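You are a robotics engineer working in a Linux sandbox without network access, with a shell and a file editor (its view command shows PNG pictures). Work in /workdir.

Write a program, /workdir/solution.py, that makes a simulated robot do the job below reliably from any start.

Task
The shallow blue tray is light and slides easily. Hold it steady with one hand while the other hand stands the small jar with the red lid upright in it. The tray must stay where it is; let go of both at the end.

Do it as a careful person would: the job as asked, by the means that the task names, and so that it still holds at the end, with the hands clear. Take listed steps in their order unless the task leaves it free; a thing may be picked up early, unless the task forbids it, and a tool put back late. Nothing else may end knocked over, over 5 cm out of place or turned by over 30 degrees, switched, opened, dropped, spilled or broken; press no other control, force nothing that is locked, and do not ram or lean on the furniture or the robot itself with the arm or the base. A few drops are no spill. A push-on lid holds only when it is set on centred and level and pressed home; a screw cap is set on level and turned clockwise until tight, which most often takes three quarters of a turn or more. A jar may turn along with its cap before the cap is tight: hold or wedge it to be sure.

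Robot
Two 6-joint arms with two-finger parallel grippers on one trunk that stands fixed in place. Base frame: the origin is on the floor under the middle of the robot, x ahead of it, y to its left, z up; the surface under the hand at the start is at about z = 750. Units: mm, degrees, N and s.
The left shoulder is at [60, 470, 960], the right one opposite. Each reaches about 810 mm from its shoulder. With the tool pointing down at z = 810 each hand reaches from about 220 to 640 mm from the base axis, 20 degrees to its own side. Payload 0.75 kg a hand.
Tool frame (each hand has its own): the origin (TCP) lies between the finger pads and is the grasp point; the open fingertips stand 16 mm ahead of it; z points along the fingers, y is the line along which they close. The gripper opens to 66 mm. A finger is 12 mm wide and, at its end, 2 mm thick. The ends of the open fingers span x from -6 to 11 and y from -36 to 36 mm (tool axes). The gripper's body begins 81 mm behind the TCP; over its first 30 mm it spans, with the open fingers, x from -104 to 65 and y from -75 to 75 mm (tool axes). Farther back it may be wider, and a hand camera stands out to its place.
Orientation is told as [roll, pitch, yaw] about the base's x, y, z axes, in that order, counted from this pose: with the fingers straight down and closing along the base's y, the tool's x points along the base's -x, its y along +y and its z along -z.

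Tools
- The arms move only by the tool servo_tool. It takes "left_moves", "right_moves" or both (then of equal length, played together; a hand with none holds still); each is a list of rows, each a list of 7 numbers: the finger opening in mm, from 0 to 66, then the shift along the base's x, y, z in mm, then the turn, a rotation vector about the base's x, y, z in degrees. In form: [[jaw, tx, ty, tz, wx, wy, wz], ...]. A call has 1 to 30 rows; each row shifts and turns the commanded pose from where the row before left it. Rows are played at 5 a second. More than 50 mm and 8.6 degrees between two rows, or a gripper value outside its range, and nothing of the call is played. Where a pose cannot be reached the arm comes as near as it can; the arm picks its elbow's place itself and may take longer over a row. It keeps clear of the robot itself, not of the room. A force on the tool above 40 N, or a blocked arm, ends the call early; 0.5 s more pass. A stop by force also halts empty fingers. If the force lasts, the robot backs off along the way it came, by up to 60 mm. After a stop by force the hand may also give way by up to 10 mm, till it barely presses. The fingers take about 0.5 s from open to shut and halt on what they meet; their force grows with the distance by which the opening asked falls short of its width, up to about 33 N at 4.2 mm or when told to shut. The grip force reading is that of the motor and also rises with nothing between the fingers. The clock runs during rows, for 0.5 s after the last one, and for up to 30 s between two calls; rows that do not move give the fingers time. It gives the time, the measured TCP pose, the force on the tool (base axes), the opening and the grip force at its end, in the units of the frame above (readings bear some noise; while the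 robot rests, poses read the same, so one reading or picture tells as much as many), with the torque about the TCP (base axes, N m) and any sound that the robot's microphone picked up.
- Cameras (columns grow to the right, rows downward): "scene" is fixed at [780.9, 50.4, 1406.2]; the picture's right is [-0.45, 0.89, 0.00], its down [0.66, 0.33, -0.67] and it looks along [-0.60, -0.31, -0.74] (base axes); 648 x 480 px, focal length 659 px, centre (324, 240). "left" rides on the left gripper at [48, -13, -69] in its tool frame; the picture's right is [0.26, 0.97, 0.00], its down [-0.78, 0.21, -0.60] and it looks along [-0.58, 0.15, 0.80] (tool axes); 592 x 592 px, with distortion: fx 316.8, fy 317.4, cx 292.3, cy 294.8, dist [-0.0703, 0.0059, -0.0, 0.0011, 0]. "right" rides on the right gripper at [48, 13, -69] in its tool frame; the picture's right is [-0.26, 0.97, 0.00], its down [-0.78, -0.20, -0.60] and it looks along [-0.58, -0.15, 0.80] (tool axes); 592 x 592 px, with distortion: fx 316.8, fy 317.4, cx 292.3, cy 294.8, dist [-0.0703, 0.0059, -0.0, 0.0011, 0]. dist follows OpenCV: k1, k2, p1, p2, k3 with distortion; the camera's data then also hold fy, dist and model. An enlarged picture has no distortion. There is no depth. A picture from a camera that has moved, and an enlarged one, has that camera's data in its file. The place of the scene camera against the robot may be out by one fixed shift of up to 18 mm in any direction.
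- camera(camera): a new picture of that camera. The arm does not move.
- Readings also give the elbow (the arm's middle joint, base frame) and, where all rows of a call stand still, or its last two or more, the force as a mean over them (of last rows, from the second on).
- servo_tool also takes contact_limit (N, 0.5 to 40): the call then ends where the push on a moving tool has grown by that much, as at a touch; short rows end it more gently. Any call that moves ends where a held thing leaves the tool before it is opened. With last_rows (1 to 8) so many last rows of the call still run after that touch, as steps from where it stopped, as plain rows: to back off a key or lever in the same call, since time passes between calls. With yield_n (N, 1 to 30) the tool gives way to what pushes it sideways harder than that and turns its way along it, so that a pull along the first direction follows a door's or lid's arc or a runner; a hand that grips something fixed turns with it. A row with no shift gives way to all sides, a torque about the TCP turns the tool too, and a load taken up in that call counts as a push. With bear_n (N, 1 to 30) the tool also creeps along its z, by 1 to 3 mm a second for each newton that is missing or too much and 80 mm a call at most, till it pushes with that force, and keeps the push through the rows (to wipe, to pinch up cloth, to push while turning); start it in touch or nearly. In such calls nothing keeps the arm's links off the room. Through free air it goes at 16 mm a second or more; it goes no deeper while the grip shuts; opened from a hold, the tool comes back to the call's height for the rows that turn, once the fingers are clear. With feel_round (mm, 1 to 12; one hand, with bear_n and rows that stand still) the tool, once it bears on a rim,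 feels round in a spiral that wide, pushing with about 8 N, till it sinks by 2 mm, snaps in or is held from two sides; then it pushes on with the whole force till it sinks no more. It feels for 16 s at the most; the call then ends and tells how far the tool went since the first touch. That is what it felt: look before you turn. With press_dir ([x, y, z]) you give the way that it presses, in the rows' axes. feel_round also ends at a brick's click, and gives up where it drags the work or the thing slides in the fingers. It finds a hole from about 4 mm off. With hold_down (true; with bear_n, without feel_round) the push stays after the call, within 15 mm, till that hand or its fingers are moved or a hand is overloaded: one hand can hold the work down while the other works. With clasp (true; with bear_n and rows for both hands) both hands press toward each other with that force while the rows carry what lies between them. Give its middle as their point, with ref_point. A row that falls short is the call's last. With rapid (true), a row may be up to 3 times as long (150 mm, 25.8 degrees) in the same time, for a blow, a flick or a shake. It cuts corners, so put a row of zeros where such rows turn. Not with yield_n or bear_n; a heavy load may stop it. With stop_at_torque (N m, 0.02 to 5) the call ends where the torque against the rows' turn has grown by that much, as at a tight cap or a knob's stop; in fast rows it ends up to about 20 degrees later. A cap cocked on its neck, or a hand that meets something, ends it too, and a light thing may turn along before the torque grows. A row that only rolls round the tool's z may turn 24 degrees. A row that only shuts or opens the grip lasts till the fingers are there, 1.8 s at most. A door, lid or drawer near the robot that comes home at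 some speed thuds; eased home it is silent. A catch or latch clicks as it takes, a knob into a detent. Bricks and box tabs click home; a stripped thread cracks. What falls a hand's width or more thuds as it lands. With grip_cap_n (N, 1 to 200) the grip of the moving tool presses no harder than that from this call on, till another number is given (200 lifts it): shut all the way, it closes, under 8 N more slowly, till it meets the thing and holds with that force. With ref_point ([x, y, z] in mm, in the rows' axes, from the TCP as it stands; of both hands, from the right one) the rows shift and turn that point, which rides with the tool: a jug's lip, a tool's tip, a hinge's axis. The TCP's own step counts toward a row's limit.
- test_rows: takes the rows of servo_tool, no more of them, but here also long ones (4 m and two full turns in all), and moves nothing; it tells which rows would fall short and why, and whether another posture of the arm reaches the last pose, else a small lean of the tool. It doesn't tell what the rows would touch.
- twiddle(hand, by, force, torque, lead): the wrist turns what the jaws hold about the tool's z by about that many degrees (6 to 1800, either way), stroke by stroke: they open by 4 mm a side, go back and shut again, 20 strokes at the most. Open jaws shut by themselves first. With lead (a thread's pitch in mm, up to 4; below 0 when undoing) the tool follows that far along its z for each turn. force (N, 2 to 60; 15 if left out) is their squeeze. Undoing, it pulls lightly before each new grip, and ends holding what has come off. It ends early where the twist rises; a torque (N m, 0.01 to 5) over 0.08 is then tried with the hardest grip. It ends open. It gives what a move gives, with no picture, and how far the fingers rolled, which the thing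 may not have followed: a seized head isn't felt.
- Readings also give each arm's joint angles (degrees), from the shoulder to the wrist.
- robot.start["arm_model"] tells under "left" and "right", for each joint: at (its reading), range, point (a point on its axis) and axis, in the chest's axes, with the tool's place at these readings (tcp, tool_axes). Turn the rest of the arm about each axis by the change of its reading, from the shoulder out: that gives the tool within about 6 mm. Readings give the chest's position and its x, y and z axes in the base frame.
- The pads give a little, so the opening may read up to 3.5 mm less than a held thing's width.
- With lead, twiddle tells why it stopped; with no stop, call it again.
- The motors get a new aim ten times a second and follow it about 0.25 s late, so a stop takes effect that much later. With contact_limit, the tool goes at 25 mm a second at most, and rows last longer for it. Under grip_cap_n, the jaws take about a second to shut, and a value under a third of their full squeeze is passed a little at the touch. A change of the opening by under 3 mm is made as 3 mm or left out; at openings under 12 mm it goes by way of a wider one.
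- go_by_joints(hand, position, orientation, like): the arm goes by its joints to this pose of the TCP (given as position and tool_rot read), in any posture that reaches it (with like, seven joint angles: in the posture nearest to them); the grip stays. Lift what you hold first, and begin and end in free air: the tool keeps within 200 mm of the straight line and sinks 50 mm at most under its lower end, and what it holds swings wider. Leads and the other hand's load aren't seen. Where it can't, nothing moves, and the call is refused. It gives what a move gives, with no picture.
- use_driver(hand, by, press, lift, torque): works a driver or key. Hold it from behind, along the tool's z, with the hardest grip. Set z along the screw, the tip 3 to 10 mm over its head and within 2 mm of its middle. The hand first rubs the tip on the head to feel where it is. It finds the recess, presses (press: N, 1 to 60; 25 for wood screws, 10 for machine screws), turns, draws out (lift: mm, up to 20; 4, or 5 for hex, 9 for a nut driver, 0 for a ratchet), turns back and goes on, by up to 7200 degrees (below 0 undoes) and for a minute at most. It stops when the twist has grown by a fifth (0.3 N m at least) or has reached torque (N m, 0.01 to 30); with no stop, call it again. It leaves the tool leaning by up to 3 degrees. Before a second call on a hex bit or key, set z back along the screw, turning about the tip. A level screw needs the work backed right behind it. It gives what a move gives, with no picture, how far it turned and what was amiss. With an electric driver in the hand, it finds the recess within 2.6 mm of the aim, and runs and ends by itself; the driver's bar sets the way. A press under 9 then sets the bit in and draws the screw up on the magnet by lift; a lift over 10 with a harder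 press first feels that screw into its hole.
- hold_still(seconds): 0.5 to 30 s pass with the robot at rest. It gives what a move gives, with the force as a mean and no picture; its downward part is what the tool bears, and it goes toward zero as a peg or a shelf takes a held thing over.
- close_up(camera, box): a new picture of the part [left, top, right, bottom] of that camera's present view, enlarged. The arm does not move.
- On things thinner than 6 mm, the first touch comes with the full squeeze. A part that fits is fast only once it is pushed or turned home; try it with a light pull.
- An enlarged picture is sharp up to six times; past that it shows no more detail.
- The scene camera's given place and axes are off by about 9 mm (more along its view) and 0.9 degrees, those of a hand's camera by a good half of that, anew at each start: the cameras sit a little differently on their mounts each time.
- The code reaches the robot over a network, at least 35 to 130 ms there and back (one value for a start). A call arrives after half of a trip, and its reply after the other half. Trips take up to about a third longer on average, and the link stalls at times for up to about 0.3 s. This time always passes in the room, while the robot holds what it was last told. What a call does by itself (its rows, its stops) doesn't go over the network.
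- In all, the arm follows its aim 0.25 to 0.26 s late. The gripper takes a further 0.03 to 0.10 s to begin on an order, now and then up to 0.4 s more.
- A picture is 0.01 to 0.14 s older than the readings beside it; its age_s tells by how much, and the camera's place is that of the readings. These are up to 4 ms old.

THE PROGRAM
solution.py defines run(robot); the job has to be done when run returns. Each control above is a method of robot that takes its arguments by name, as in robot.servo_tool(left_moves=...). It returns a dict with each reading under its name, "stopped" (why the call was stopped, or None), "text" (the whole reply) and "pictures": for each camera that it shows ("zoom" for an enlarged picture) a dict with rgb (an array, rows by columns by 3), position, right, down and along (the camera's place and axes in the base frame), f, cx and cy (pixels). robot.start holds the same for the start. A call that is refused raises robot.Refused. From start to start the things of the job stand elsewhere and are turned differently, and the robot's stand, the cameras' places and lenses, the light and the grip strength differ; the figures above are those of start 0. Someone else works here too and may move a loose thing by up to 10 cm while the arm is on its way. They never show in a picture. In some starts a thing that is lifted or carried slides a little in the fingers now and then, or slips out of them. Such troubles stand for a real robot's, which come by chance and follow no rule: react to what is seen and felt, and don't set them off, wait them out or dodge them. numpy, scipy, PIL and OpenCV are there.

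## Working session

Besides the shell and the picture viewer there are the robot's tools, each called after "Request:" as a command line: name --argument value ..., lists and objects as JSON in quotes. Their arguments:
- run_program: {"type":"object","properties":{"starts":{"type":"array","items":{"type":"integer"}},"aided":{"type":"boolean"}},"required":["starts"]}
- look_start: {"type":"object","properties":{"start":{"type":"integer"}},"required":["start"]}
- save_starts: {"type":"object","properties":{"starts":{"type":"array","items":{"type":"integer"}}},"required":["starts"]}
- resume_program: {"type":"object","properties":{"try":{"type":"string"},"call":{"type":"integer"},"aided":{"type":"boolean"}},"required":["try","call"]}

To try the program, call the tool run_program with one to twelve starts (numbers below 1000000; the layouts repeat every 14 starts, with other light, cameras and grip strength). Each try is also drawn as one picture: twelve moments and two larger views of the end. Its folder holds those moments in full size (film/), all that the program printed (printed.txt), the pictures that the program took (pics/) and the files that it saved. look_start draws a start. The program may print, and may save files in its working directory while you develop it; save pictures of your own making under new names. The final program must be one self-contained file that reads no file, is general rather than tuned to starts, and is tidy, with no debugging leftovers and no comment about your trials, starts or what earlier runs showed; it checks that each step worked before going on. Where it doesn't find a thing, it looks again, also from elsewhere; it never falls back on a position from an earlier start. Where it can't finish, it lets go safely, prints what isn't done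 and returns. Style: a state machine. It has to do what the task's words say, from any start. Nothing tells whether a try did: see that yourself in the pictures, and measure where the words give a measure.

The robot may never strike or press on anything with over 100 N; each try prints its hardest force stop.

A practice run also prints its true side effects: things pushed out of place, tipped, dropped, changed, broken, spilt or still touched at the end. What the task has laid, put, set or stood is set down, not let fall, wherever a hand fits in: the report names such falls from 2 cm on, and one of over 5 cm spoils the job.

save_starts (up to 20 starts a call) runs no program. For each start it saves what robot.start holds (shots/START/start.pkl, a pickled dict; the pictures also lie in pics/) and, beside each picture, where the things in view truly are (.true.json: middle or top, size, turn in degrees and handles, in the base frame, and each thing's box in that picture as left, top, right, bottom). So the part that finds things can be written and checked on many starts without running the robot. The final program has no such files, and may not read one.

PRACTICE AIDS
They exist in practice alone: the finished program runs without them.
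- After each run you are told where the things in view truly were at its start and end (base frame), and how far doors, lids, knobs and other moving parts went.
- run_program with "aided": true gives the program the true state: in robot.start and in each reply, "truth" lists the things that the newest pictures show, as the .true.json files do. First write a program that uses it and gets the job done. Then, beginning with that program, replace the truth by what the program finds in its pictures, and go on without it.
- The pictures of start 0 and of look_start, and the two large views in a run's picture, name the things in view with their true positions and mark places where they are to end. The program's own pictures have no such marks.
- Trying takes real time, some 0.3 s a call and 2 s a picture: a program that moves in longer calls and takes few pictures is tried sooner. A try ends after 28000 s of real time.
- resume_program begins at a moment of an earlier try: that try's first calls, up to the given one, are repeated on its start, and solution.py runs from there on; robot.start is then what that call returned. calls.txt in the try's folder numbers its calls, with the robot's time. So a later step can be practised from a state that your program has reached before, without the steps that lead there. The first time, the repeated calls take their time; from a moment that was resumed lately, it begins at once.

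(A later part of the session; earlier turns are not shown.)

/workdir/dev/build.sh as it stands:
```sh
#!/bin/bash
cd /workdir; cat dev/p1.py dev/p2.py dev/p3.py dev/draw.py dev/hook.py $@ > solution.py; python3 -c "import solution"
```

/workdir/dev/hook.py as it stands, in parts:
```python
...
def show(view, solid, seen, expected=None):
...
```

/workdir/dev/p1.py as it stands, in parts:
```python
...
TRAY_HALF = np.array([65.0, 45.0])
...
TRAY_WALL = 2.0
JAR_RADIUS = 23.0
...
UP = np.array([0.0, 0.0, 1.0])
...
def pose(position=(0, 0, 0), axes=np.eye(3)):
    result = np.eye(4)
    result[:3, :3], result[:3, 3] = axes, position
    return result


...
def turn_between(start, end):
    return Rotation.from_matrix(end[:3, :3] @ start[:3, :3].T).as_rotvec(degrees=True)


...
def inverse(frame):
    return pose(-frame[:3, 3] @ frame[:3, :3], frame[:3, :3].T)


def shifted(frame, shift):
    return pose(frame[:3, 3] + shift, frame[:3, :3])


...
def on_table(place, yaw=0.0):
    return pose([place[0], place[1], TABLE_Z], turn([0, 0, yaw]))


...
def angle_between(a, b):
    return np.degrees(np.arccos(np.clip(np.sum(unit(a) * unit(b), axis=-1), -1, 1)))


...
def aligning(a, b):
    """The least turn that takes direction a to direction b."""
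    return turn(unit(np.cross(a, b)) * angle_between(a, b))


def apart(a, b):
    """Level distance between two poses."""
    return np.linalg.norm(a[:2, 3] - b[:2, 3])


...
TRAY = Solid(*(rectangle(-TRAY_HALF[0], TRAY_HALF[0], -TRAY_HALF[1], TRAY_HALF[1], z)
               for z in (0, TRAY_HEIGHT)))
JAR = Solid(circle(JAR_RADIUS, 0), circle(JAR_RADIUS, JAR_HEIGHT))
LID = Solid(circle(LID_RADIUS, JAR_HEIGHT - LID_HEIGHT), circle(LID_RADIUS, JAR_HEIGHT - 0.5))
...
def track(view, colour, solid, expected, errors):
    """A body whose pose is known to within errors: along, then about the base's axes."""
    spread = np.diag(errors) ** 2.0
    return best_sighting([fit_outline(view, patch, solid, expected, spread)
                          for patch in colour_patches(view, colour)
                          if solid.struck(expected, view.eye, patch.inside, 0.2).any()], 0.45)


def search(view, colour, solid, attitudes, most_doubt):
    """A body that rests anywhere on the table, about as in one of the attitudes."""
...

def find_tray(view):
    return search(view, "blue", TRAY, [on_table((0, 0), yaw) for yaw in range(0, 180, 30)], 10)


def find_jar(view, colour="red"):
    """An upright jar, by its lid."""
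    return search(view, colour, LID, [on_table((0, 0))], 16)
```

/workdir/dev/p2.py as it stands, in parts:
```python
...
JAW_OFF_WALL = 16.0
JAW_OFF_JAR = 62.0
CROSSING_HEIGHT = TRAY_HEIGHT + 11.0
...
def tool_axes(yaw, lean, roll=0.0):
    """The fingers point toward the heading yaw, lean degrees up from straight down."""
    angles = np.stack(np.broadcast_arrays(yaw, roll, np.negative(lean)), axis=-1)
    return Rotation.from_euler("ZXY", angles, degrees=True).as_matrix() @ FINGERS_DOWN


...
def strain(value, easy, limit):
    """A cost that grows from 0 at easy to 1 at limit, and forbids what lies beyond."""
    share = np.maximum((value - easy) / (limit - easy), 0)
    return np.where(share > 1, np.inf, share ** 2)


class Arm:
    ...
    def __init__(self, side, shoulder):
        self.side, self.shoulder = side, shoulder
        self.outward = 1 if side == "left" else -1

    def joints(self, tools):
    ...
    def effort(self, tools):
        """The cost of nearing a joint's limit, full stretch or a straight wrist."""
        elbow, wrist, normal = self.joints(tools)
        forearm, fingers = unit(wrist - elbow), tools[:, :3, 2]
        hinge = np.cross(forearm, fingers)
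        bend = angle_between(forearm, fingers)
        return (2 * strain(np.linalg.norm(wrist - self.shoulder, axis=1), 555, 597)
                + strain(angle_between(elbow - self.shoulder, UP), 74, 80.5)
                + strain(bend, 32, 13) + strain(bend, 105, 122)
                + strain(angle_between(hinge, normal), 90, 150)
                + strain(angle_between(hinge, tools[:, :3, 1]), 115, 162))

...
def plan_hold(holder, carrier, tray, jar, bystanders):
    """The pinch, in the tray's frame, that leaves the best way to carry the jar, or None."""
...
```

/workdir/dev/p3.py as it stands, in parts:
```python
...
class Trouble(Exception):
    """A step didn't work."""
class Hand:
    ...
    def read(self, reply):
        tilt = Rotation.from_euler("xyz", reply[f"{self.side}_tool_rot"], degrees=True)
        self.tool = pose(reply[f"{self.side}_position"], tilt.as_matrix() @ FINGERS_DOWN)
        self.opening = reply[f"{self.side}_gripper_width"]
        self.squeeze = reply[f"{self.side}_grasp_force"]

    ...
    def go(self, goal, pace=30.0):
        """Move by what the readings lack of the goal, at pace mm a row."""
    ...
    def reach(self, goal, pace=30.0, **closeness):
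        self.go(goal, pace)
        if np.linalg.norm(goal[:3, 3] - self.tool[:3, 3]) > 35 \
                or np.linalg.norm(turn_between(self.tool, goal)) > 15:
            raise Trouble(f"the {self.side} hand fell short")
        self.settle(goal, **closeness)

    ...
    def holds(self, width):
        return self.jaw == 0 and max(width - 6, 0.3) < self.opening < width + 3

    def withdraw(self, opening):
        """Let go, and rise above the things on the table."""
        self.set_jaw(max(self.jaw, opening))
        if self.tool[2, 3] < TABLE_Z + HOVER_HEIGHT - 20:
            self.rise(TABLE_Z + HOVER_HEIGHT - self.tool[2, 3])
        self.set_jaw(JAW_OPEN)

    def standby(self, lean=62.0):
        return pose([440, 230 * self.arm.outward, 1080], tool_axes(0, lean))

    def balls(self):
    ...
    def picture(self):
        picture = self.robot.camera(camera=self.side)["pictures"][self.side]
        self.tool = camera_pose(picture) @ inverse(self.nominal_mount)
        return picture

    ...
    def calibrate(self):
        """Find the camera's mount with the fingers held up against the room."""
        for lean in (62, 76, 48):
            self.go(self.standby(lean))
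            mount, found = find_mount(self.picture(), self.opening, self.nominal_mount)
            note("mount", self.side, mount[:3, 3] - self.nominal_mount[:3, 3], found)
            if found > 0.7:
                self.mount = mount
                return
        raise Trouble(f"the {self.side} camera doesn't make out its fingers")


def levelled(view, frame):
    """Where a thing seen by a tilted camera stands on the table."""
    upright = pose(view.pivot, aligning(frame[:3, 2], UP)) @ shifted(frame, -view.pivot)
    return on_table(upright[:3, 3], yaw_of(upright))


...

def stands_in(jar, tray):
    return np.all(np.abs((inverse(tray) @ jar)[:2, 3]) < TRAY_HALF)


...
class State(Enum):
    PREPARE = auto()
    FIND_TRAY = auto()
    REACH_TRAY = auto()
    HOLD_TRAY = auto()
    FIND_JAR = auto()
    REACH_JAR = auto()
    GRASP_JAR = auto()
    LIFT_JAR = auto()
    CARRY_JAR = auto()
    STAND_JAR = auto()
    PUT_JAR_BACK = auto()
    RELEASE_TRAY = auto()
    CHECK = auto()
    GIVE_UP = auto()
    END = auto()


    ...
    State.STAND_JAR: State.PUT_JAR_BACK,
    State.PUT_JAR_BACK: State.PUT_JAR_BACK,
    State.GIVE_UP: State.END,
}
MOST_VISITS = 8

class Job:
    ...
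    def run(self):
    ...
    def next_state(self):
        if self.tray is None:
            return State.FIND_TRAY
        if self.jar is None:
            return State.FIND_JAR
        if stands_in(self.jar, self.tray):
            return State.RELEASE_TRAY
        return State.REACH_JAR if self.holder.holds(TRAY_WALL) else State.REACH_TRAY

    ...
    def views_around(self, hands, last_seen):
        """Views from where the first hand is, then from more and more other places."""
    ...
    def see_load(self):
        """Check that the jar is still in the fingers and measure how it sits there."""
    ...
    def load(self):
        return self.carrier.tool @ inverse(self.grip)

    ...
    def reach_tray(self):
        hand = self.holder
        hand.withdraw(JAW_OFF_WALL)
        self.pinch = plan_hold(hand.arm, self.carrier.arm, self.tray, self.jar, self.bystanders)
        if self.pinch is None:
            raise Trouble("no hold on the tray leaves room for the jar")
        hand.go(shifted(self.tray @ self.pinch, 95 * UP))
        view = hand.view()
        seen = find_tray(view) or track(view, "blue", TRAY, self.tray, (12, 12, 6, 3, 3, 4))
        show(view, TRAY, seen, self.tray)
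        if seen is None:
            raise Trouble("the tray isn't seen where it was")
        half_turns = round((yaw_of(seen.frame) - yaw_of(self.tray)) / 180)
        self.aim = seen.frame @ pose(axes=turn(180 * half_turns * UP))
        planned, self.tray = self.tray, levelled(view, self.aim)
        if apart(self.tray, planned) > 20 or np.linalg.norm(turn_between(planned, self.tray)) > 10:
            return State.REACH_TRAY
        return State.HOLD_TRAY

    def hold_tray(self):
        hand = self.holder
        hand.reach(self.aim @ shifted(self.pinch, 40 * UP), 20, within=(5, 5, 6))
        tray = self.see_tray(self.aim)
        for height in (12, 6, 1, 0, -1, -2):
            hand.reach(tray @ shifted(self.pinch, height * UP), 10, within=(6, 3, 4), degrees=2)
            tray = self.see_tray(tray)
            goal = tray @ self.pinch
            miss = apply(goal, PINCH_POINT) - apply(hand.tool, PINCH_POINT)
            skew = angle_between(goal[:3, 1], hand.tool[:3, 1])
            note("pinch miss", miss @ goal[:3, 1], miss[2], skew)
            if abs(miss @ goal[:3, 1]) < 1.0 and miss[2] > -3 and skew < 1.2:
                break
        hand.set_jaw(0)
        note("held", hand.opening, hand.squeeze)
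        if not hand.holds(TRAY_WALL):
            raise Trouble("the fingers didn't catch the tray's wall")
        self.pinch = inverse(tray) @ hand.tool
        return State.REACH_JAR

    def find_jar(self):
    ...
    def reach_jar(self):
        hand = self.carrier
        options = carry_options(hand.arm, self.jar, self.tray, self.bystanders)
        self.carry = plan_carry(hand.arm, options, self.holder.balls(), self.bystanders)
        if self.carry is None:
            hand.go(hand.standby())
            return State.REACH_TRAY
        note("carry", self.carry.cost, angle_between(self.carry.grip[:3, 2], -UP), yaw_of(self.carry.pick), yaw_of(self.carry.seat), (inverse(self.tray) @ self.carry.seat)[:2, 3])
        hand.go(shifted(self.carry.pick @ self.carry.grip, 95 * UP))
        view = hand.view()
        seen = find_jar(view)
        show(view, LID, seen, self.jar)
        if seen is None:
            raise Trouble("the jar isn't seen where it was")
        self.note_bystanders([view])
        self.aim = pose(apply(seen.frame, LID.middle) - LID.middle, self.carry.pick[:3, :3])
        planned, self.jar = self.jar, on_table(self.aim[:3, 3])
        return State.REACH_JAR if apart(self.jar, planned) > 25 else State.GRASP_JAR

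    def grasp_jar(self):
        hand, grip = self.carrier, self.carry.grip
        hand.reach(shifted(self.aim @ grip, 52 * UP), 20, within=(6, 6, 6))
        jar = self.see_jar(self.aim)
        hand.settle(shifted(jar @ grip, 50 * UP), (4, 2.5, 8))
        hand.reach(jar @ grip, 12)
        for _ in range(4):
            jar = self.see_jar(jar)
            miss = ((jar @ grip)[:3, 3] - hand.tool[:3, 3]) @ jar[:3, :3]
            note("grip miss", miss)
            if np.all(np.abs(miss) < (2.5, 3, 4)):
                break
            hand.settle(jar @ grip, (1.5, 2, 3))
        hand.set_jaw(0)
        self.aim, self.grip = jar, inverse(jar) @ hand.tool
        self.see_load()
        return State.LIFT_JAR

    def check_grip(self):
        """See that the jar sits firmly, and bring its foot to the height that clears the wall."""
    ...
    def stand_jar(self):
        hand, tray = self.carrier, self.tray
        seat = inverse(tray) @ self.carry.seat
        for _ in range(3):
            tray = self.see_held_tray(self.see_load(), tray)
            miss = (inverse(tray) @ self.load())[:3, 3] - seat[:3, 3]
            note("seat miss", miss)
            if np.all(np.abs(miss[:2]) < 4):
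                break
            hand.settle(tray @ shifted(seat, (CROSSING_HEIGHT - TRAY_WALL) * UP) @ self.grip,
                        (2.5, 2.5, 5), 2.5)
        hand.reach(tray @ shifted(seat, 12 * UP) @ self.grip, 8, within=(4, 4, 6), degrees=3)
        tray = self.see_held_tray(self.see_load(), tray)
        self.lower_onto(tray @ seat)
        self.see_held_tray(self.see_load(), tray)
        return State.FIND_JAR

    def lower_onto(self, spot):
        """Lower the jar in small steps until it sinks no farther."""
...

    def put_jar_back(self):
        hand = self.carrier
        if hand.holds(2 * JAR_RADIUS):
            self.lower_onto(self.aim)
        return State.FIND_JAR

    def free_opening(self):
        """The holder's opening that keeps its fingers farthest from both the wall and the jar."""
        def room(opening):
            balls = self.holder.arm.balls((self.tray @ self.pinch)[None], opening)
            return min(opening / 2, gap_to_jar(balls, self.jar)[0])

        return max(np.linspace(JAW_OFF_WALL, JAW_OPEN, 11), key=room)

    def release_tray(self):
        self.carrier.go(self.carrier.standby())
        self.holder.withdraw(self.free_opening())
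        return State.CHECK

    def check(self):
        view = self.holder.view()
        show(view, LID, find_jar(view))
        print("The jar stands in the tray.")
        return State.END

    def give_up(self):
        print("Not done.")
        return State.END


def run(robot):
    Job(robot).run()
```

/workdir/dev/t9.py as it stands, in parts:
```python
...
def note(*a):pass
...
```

```bash
cd /workdir; cp -r dev dev_v2; python3 - <<'EOF'
import re
p='dev/p1.py'; s=open(p).read()
old=s[s.index('def find_tray(view):'):]
new='''def find_jar(view, colour="red"):
    """An upright jar, by its lid."""
    return search(view, colour, LID, [on_table((0, 0))], 16)


def find_tray(view):
    """The tray, part of which the jar may hide."""
    if jar := find_jar(view):
        view.covers.append((JAR, jar.frame))
    return search(view, "blue", TRAY, [on_table((0, 0), yaw) for yaw in range(0, 180, 30)], 10)
'''
s=s.replace(old,new); open(p,'w').write(s)

p='dev/p2.py'; s=open(p).read()
s=s.replace('''        self.side, self.shoulder = side, shoulder
        self.outward = 1 if side == "left" else -1
''','''        self.shoulder = shoulder
        self.outward = 1 if side == "left" else -1
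        self.shunned = []               # tool poses at which a grip has failed
''')
s=s.replace('''        """The cost of nearing a joint's limit, full stretch or a straight wrist."""
''','''        """The cost of nearing a joint's limit, full stretch, a straight wrist or a failed grip."""
''')
s=s.replace('''        bend = angle_between(forearm, fingers)
        return (2 * strain(''','''        bend = angle_between(forearm, fingers)
        unlike = [np.linalg.norm((tools - failed) * [2, 2, 2, 0.01], axis=(1, 2))
                  for failed in self.shunned]
        return (np.exp(-np.square(unlike)).sum(axis=0)
                + 2 * strain(''')
s=s.replace('''    return best



def plan_look''','''    return best


def plan_look''')
open(p,'w').write(s)

p='dev/p3.py'; s=open(p).read()
s=s.replace("max(width - 6, 0.3) < self.opening < width + 3","max(width - 8, 0.3) < self.opening < width + 3")
s=s.replace('''    def standby(self, lean=62.0):
        return pose([440, 230 * self.arm.outward, 1080], tool_axes(0, lean))
''','''    def stand_by(self, lean=62.0):
        """Go high up on the hand's own side, out of the other's way."""
        goal = pose([440, 230 * self.arm.outward, 1080], tool_axes(0, lean))
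        if apart(self.tool, goal) > 40 or np.linalg.norm(turn_between(self.tool, goal)) > 8:
            self.go(goal)
''')
s=s.replace("            self.go(self.standby(lean))\n","            self.stand_by(lean)\n")
s=s.replace('''def stands_in(jar, tray):
    return np.all(np.abs((inverse(tray) @ jar)[:2, 3]) < TRAY_HALF)
''','''def depth_in(tray, jar):
    """How far inside the tray's outline the jar's foot is; below zero outside."""
    return np.min(TRAY_HALF - np.abs((inverse(tray) @ jar)[:2, 3]))
''')
s=s.replace("if stands_in(self.jar, self.tray):","if depth_in(self.tray, self.jar) > 0:")
s=s.replace('''    State.PUT_JAR_BACK: State.PUT_JAR_BACK,
''','''    State.PUT_JAR_BACK: State.PUT_JAR_BACK,
    State.FIND_JAR: State.RELEASE_TRAY,
    State.RELEASE_TRAY: State.RELEASE_TRAY,
''')
s=s.replace("PUT_JAR_BACK","PUT_JAR_DOWN")
s=s.replace('''        hand = self.holder
        hand.withdraw(JAW_OFF_WALL)
        self.pinch = plan_hold(hand.arm, self.carrier.arm, self.tray, self.jar, self.bystanders)
        if self.pinch is None:
            raise Trouble("no hold on the tray leaves room for the jar")
''','''        hand = self.holder
        self.carrier.stand_by()
        hand.withdraw(JAW_OFF_WALL)
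        self.pinch = plan_hold(hand.arm, self.carrier.arm, self.tray, self.jar, self.bystanders)
        if self.pinch is None:
            self.holder, self.carrier = self.carrier, self.holder
            raise Trouble(f"no hold of the {hand.side} hand leaves room for the jar")
''')
s=s.replace('''        hand = self.holder
        hand.reach(self.aim @ shifted(self.pinch, 40 * UP), 20, within=(5, 5, 6))
''','''        hand = self.holder
        hand.arm.shunned.append(self.tray @ self.pinch)
        hand.reach(self.aim @ shifted(self.pinch, 40 * UP), 20, within=(5, 5, 6))
''')
s=s.replace('''        self.pinch = inverse(tray) @ hand.tool
        return State.REACH_JAR
''','''        hand.arm.shunned.pop()
        self.pinch = inverse(tray) @ hand.tool
        return State.REACH_JAR
''')
s=s.replace('''            hand.go(hand.standby())
            return State.REACH_TRAY
''','''            return State.REACH_TRAY
''')
s=s.replace('''        hand, grip = self.carrier, self.carry.grip
''','''        hand, grip = self.carrier, self.carry.grip
        hand.arm.shunned.append(self.aim @ grip)
''')
s=s.replace('''        self.see_load()
        return State.LIFT_JAR
''','''        self.see_load()
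        hand.arm.shunned.pop()
        return State.LIFT_JAR
''')
s=s.replace('''        seat = inverse(tray) @ self.carry.seat
        for _ in range(3):
''','''        seat = inverse(tray) @ self.carry.seat
        self.holder.read(self.robot.hold_still(seconds=0.5))
        if not self.holder.holds(TRAY_WALL):
            raise Trouble("the tray has slipped out")
        for _ in range(3):
''')
old=s[s.index('    def put_jar_back(self):'):s.index('    def free_opening(self):')]
new='''    def put_jar_down(self):
        """Set down a jar that can't be carried on: on the spot, or else where it came from."""
        hand = self.carrier
        if hand.holds(2 * JAR_RADIUS):
            jar = self.load()
            depth = depth_in(self.tray, jar)
            safe = abs(depth) > JAR_RADIUS + 6 and (depth < 0 or self.holder.holds(TRAY_WALL))
            upright = pose(jar[:3, 3], aligning(jar[:3, 2], UP) @ jar[:3, :3])
            hand.go((upright if safe else shifted(self.aim, CROSSING_HEIGHT * UP)) @ self.grip, 20)
            self.lower_onto(self.aim)
        return State.FIND_JAR

'''
s=s.replace(old,new)
old=s[s.index('    def release_tray(self):'):s.index('def run(robot):')]
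new='''    def release_tray(self):
        self.carrier.withdraw(JAW_OFF_JAR)
        self.carrier.stand_by()
        self.holder.withdraw(self.free_opening() if self.holder.jaw == 0 else JAW_OFF_WALL)
        return State.CHECK

    def check(self):
        """With both hands off, see the jar and the tray in one picture."""
        hands, held_at = (self.holder, self.carrier), self.tray
        for view in self.views_around(hands, self.tray):
            jar, tray = find_jar(view), find_tray(view)
            show(view, LID, jar)
            show(view, TRAY, tray, held_at)
            if jar and tray:
                break
        else:
            raise Trouble("no picture shows both the tray and the upright jar")
        self.tray = levelled(view, tray.frame)
        self.jar = on_table((self.tray @ inverse(tray.frame) @ jar.frame)[:3, 3])
        if depth_in(self.tray, self.jar) <= 0:
            return State.REACH_TRAY
        for hand in hands:
            hand.stand_by()
        note("end", apart(self.tray, held_at), depth_in(self.tray, self.jar))
        print("The jar stands in the tray, and both hands are clear.")
        if apart(self.tray, held_at) > 25:
            print("Not done: the tray hasn't stayed where it was.")
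        return State.END

    def give_up(self):
        print("Not done: the jar hasn't been seen standing upright in the tray.")
        for step in (self.put_jar_down, lambda: self.carrier.withdraw(JAW_OFF_JAR),
                     lambda: self.holder.withdraw(JAW_OFF_WALL)):
            try:
                step()
            except (Trouble, self.robot.Refused) as trouble:
                print(f"While letting go: {trouble}")
        return State.END


'''
s=s.replace(old,new)
s=s.replace("    State.GIVE_UP: State.END,\n","")
open(p,'w').write(s)
EOF
dev/build.sh; cat dev/t3.py
```

```text
import pickle,json,time,sys
exec(open('dev/p1.py').read());exec(open('dev/p2.py').read())
np.set_printoptions(precision=0,suppress=True,linewidth=200)
def truth(s):
    T={}
    for c in ['scene','left','right']:
        for t in json.load(open(f'shots/{s}/pics/000_{c}.true.json'))['things']:
            if 'centre' in t: T[t['name']]=t
    return T
L=Arm('left',np.array([60,470,960.]));R=Arm('right',np.array([60,-470,960.]))
def desc(arm,T):
    y,r,p=Rotation.from_matrix(T[:3,:3]@FINGERS_DOWN).as_euler('ZXY',degrees=True)
    e,w,n=arm.joints(T[None]);f=unit(w-e);h=np.cross(f,T[:3,2])
    return 'yaw%4.0f lean%3.0f d%3.0f b%3.0f s%3.0f r%3.0f'%(y,-p,np.linalg.norm(w-arm.shoulder),angle_between(f,T[:3,2])[0],angle_between(h,n)[0],angle_between(h,T[:3,1])[0])
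if __name__=='__main__':
  for s in range(14):
    T=truth(s);t0=time.time()
    tray=on_table(T['blue motor tray']['centre'],T['blue motor tray']['yaw']);jar=on_table(T['M3 parts jar']['centre']);by=[on_table(T['M2 parts jar']['centre'])]
    p=plan_hold(L,R,tray,jar,by)
    if p is None: print(s,None);continue
    t1=time.time()-t0
    hb=L.balls((tray@p)[None],JAW_OFF_WALL)[0]
    c=plan_carry(R,carry_options(R,jar,tray,by),hb,by)
    print(s,'hold',apply(p,PINCH_POINT)[:2],desc(L,tray@p),'| pick',desc(R,c.pick@c.grip),'blue%3.0f'%gap_to_jar(R.balls((c.pick@c.grip)[None],66),by[0])[0],'| seat',(inverse(tray)@c.seat)[:2,3],desc(R,c.seat@c.grip),'gap%3.0f'%gap_to_balls(R.balls((c.seat@c.grip)[None],62),hb)[0],'c%.1f %.1fs'%(c.cost,t1))
```

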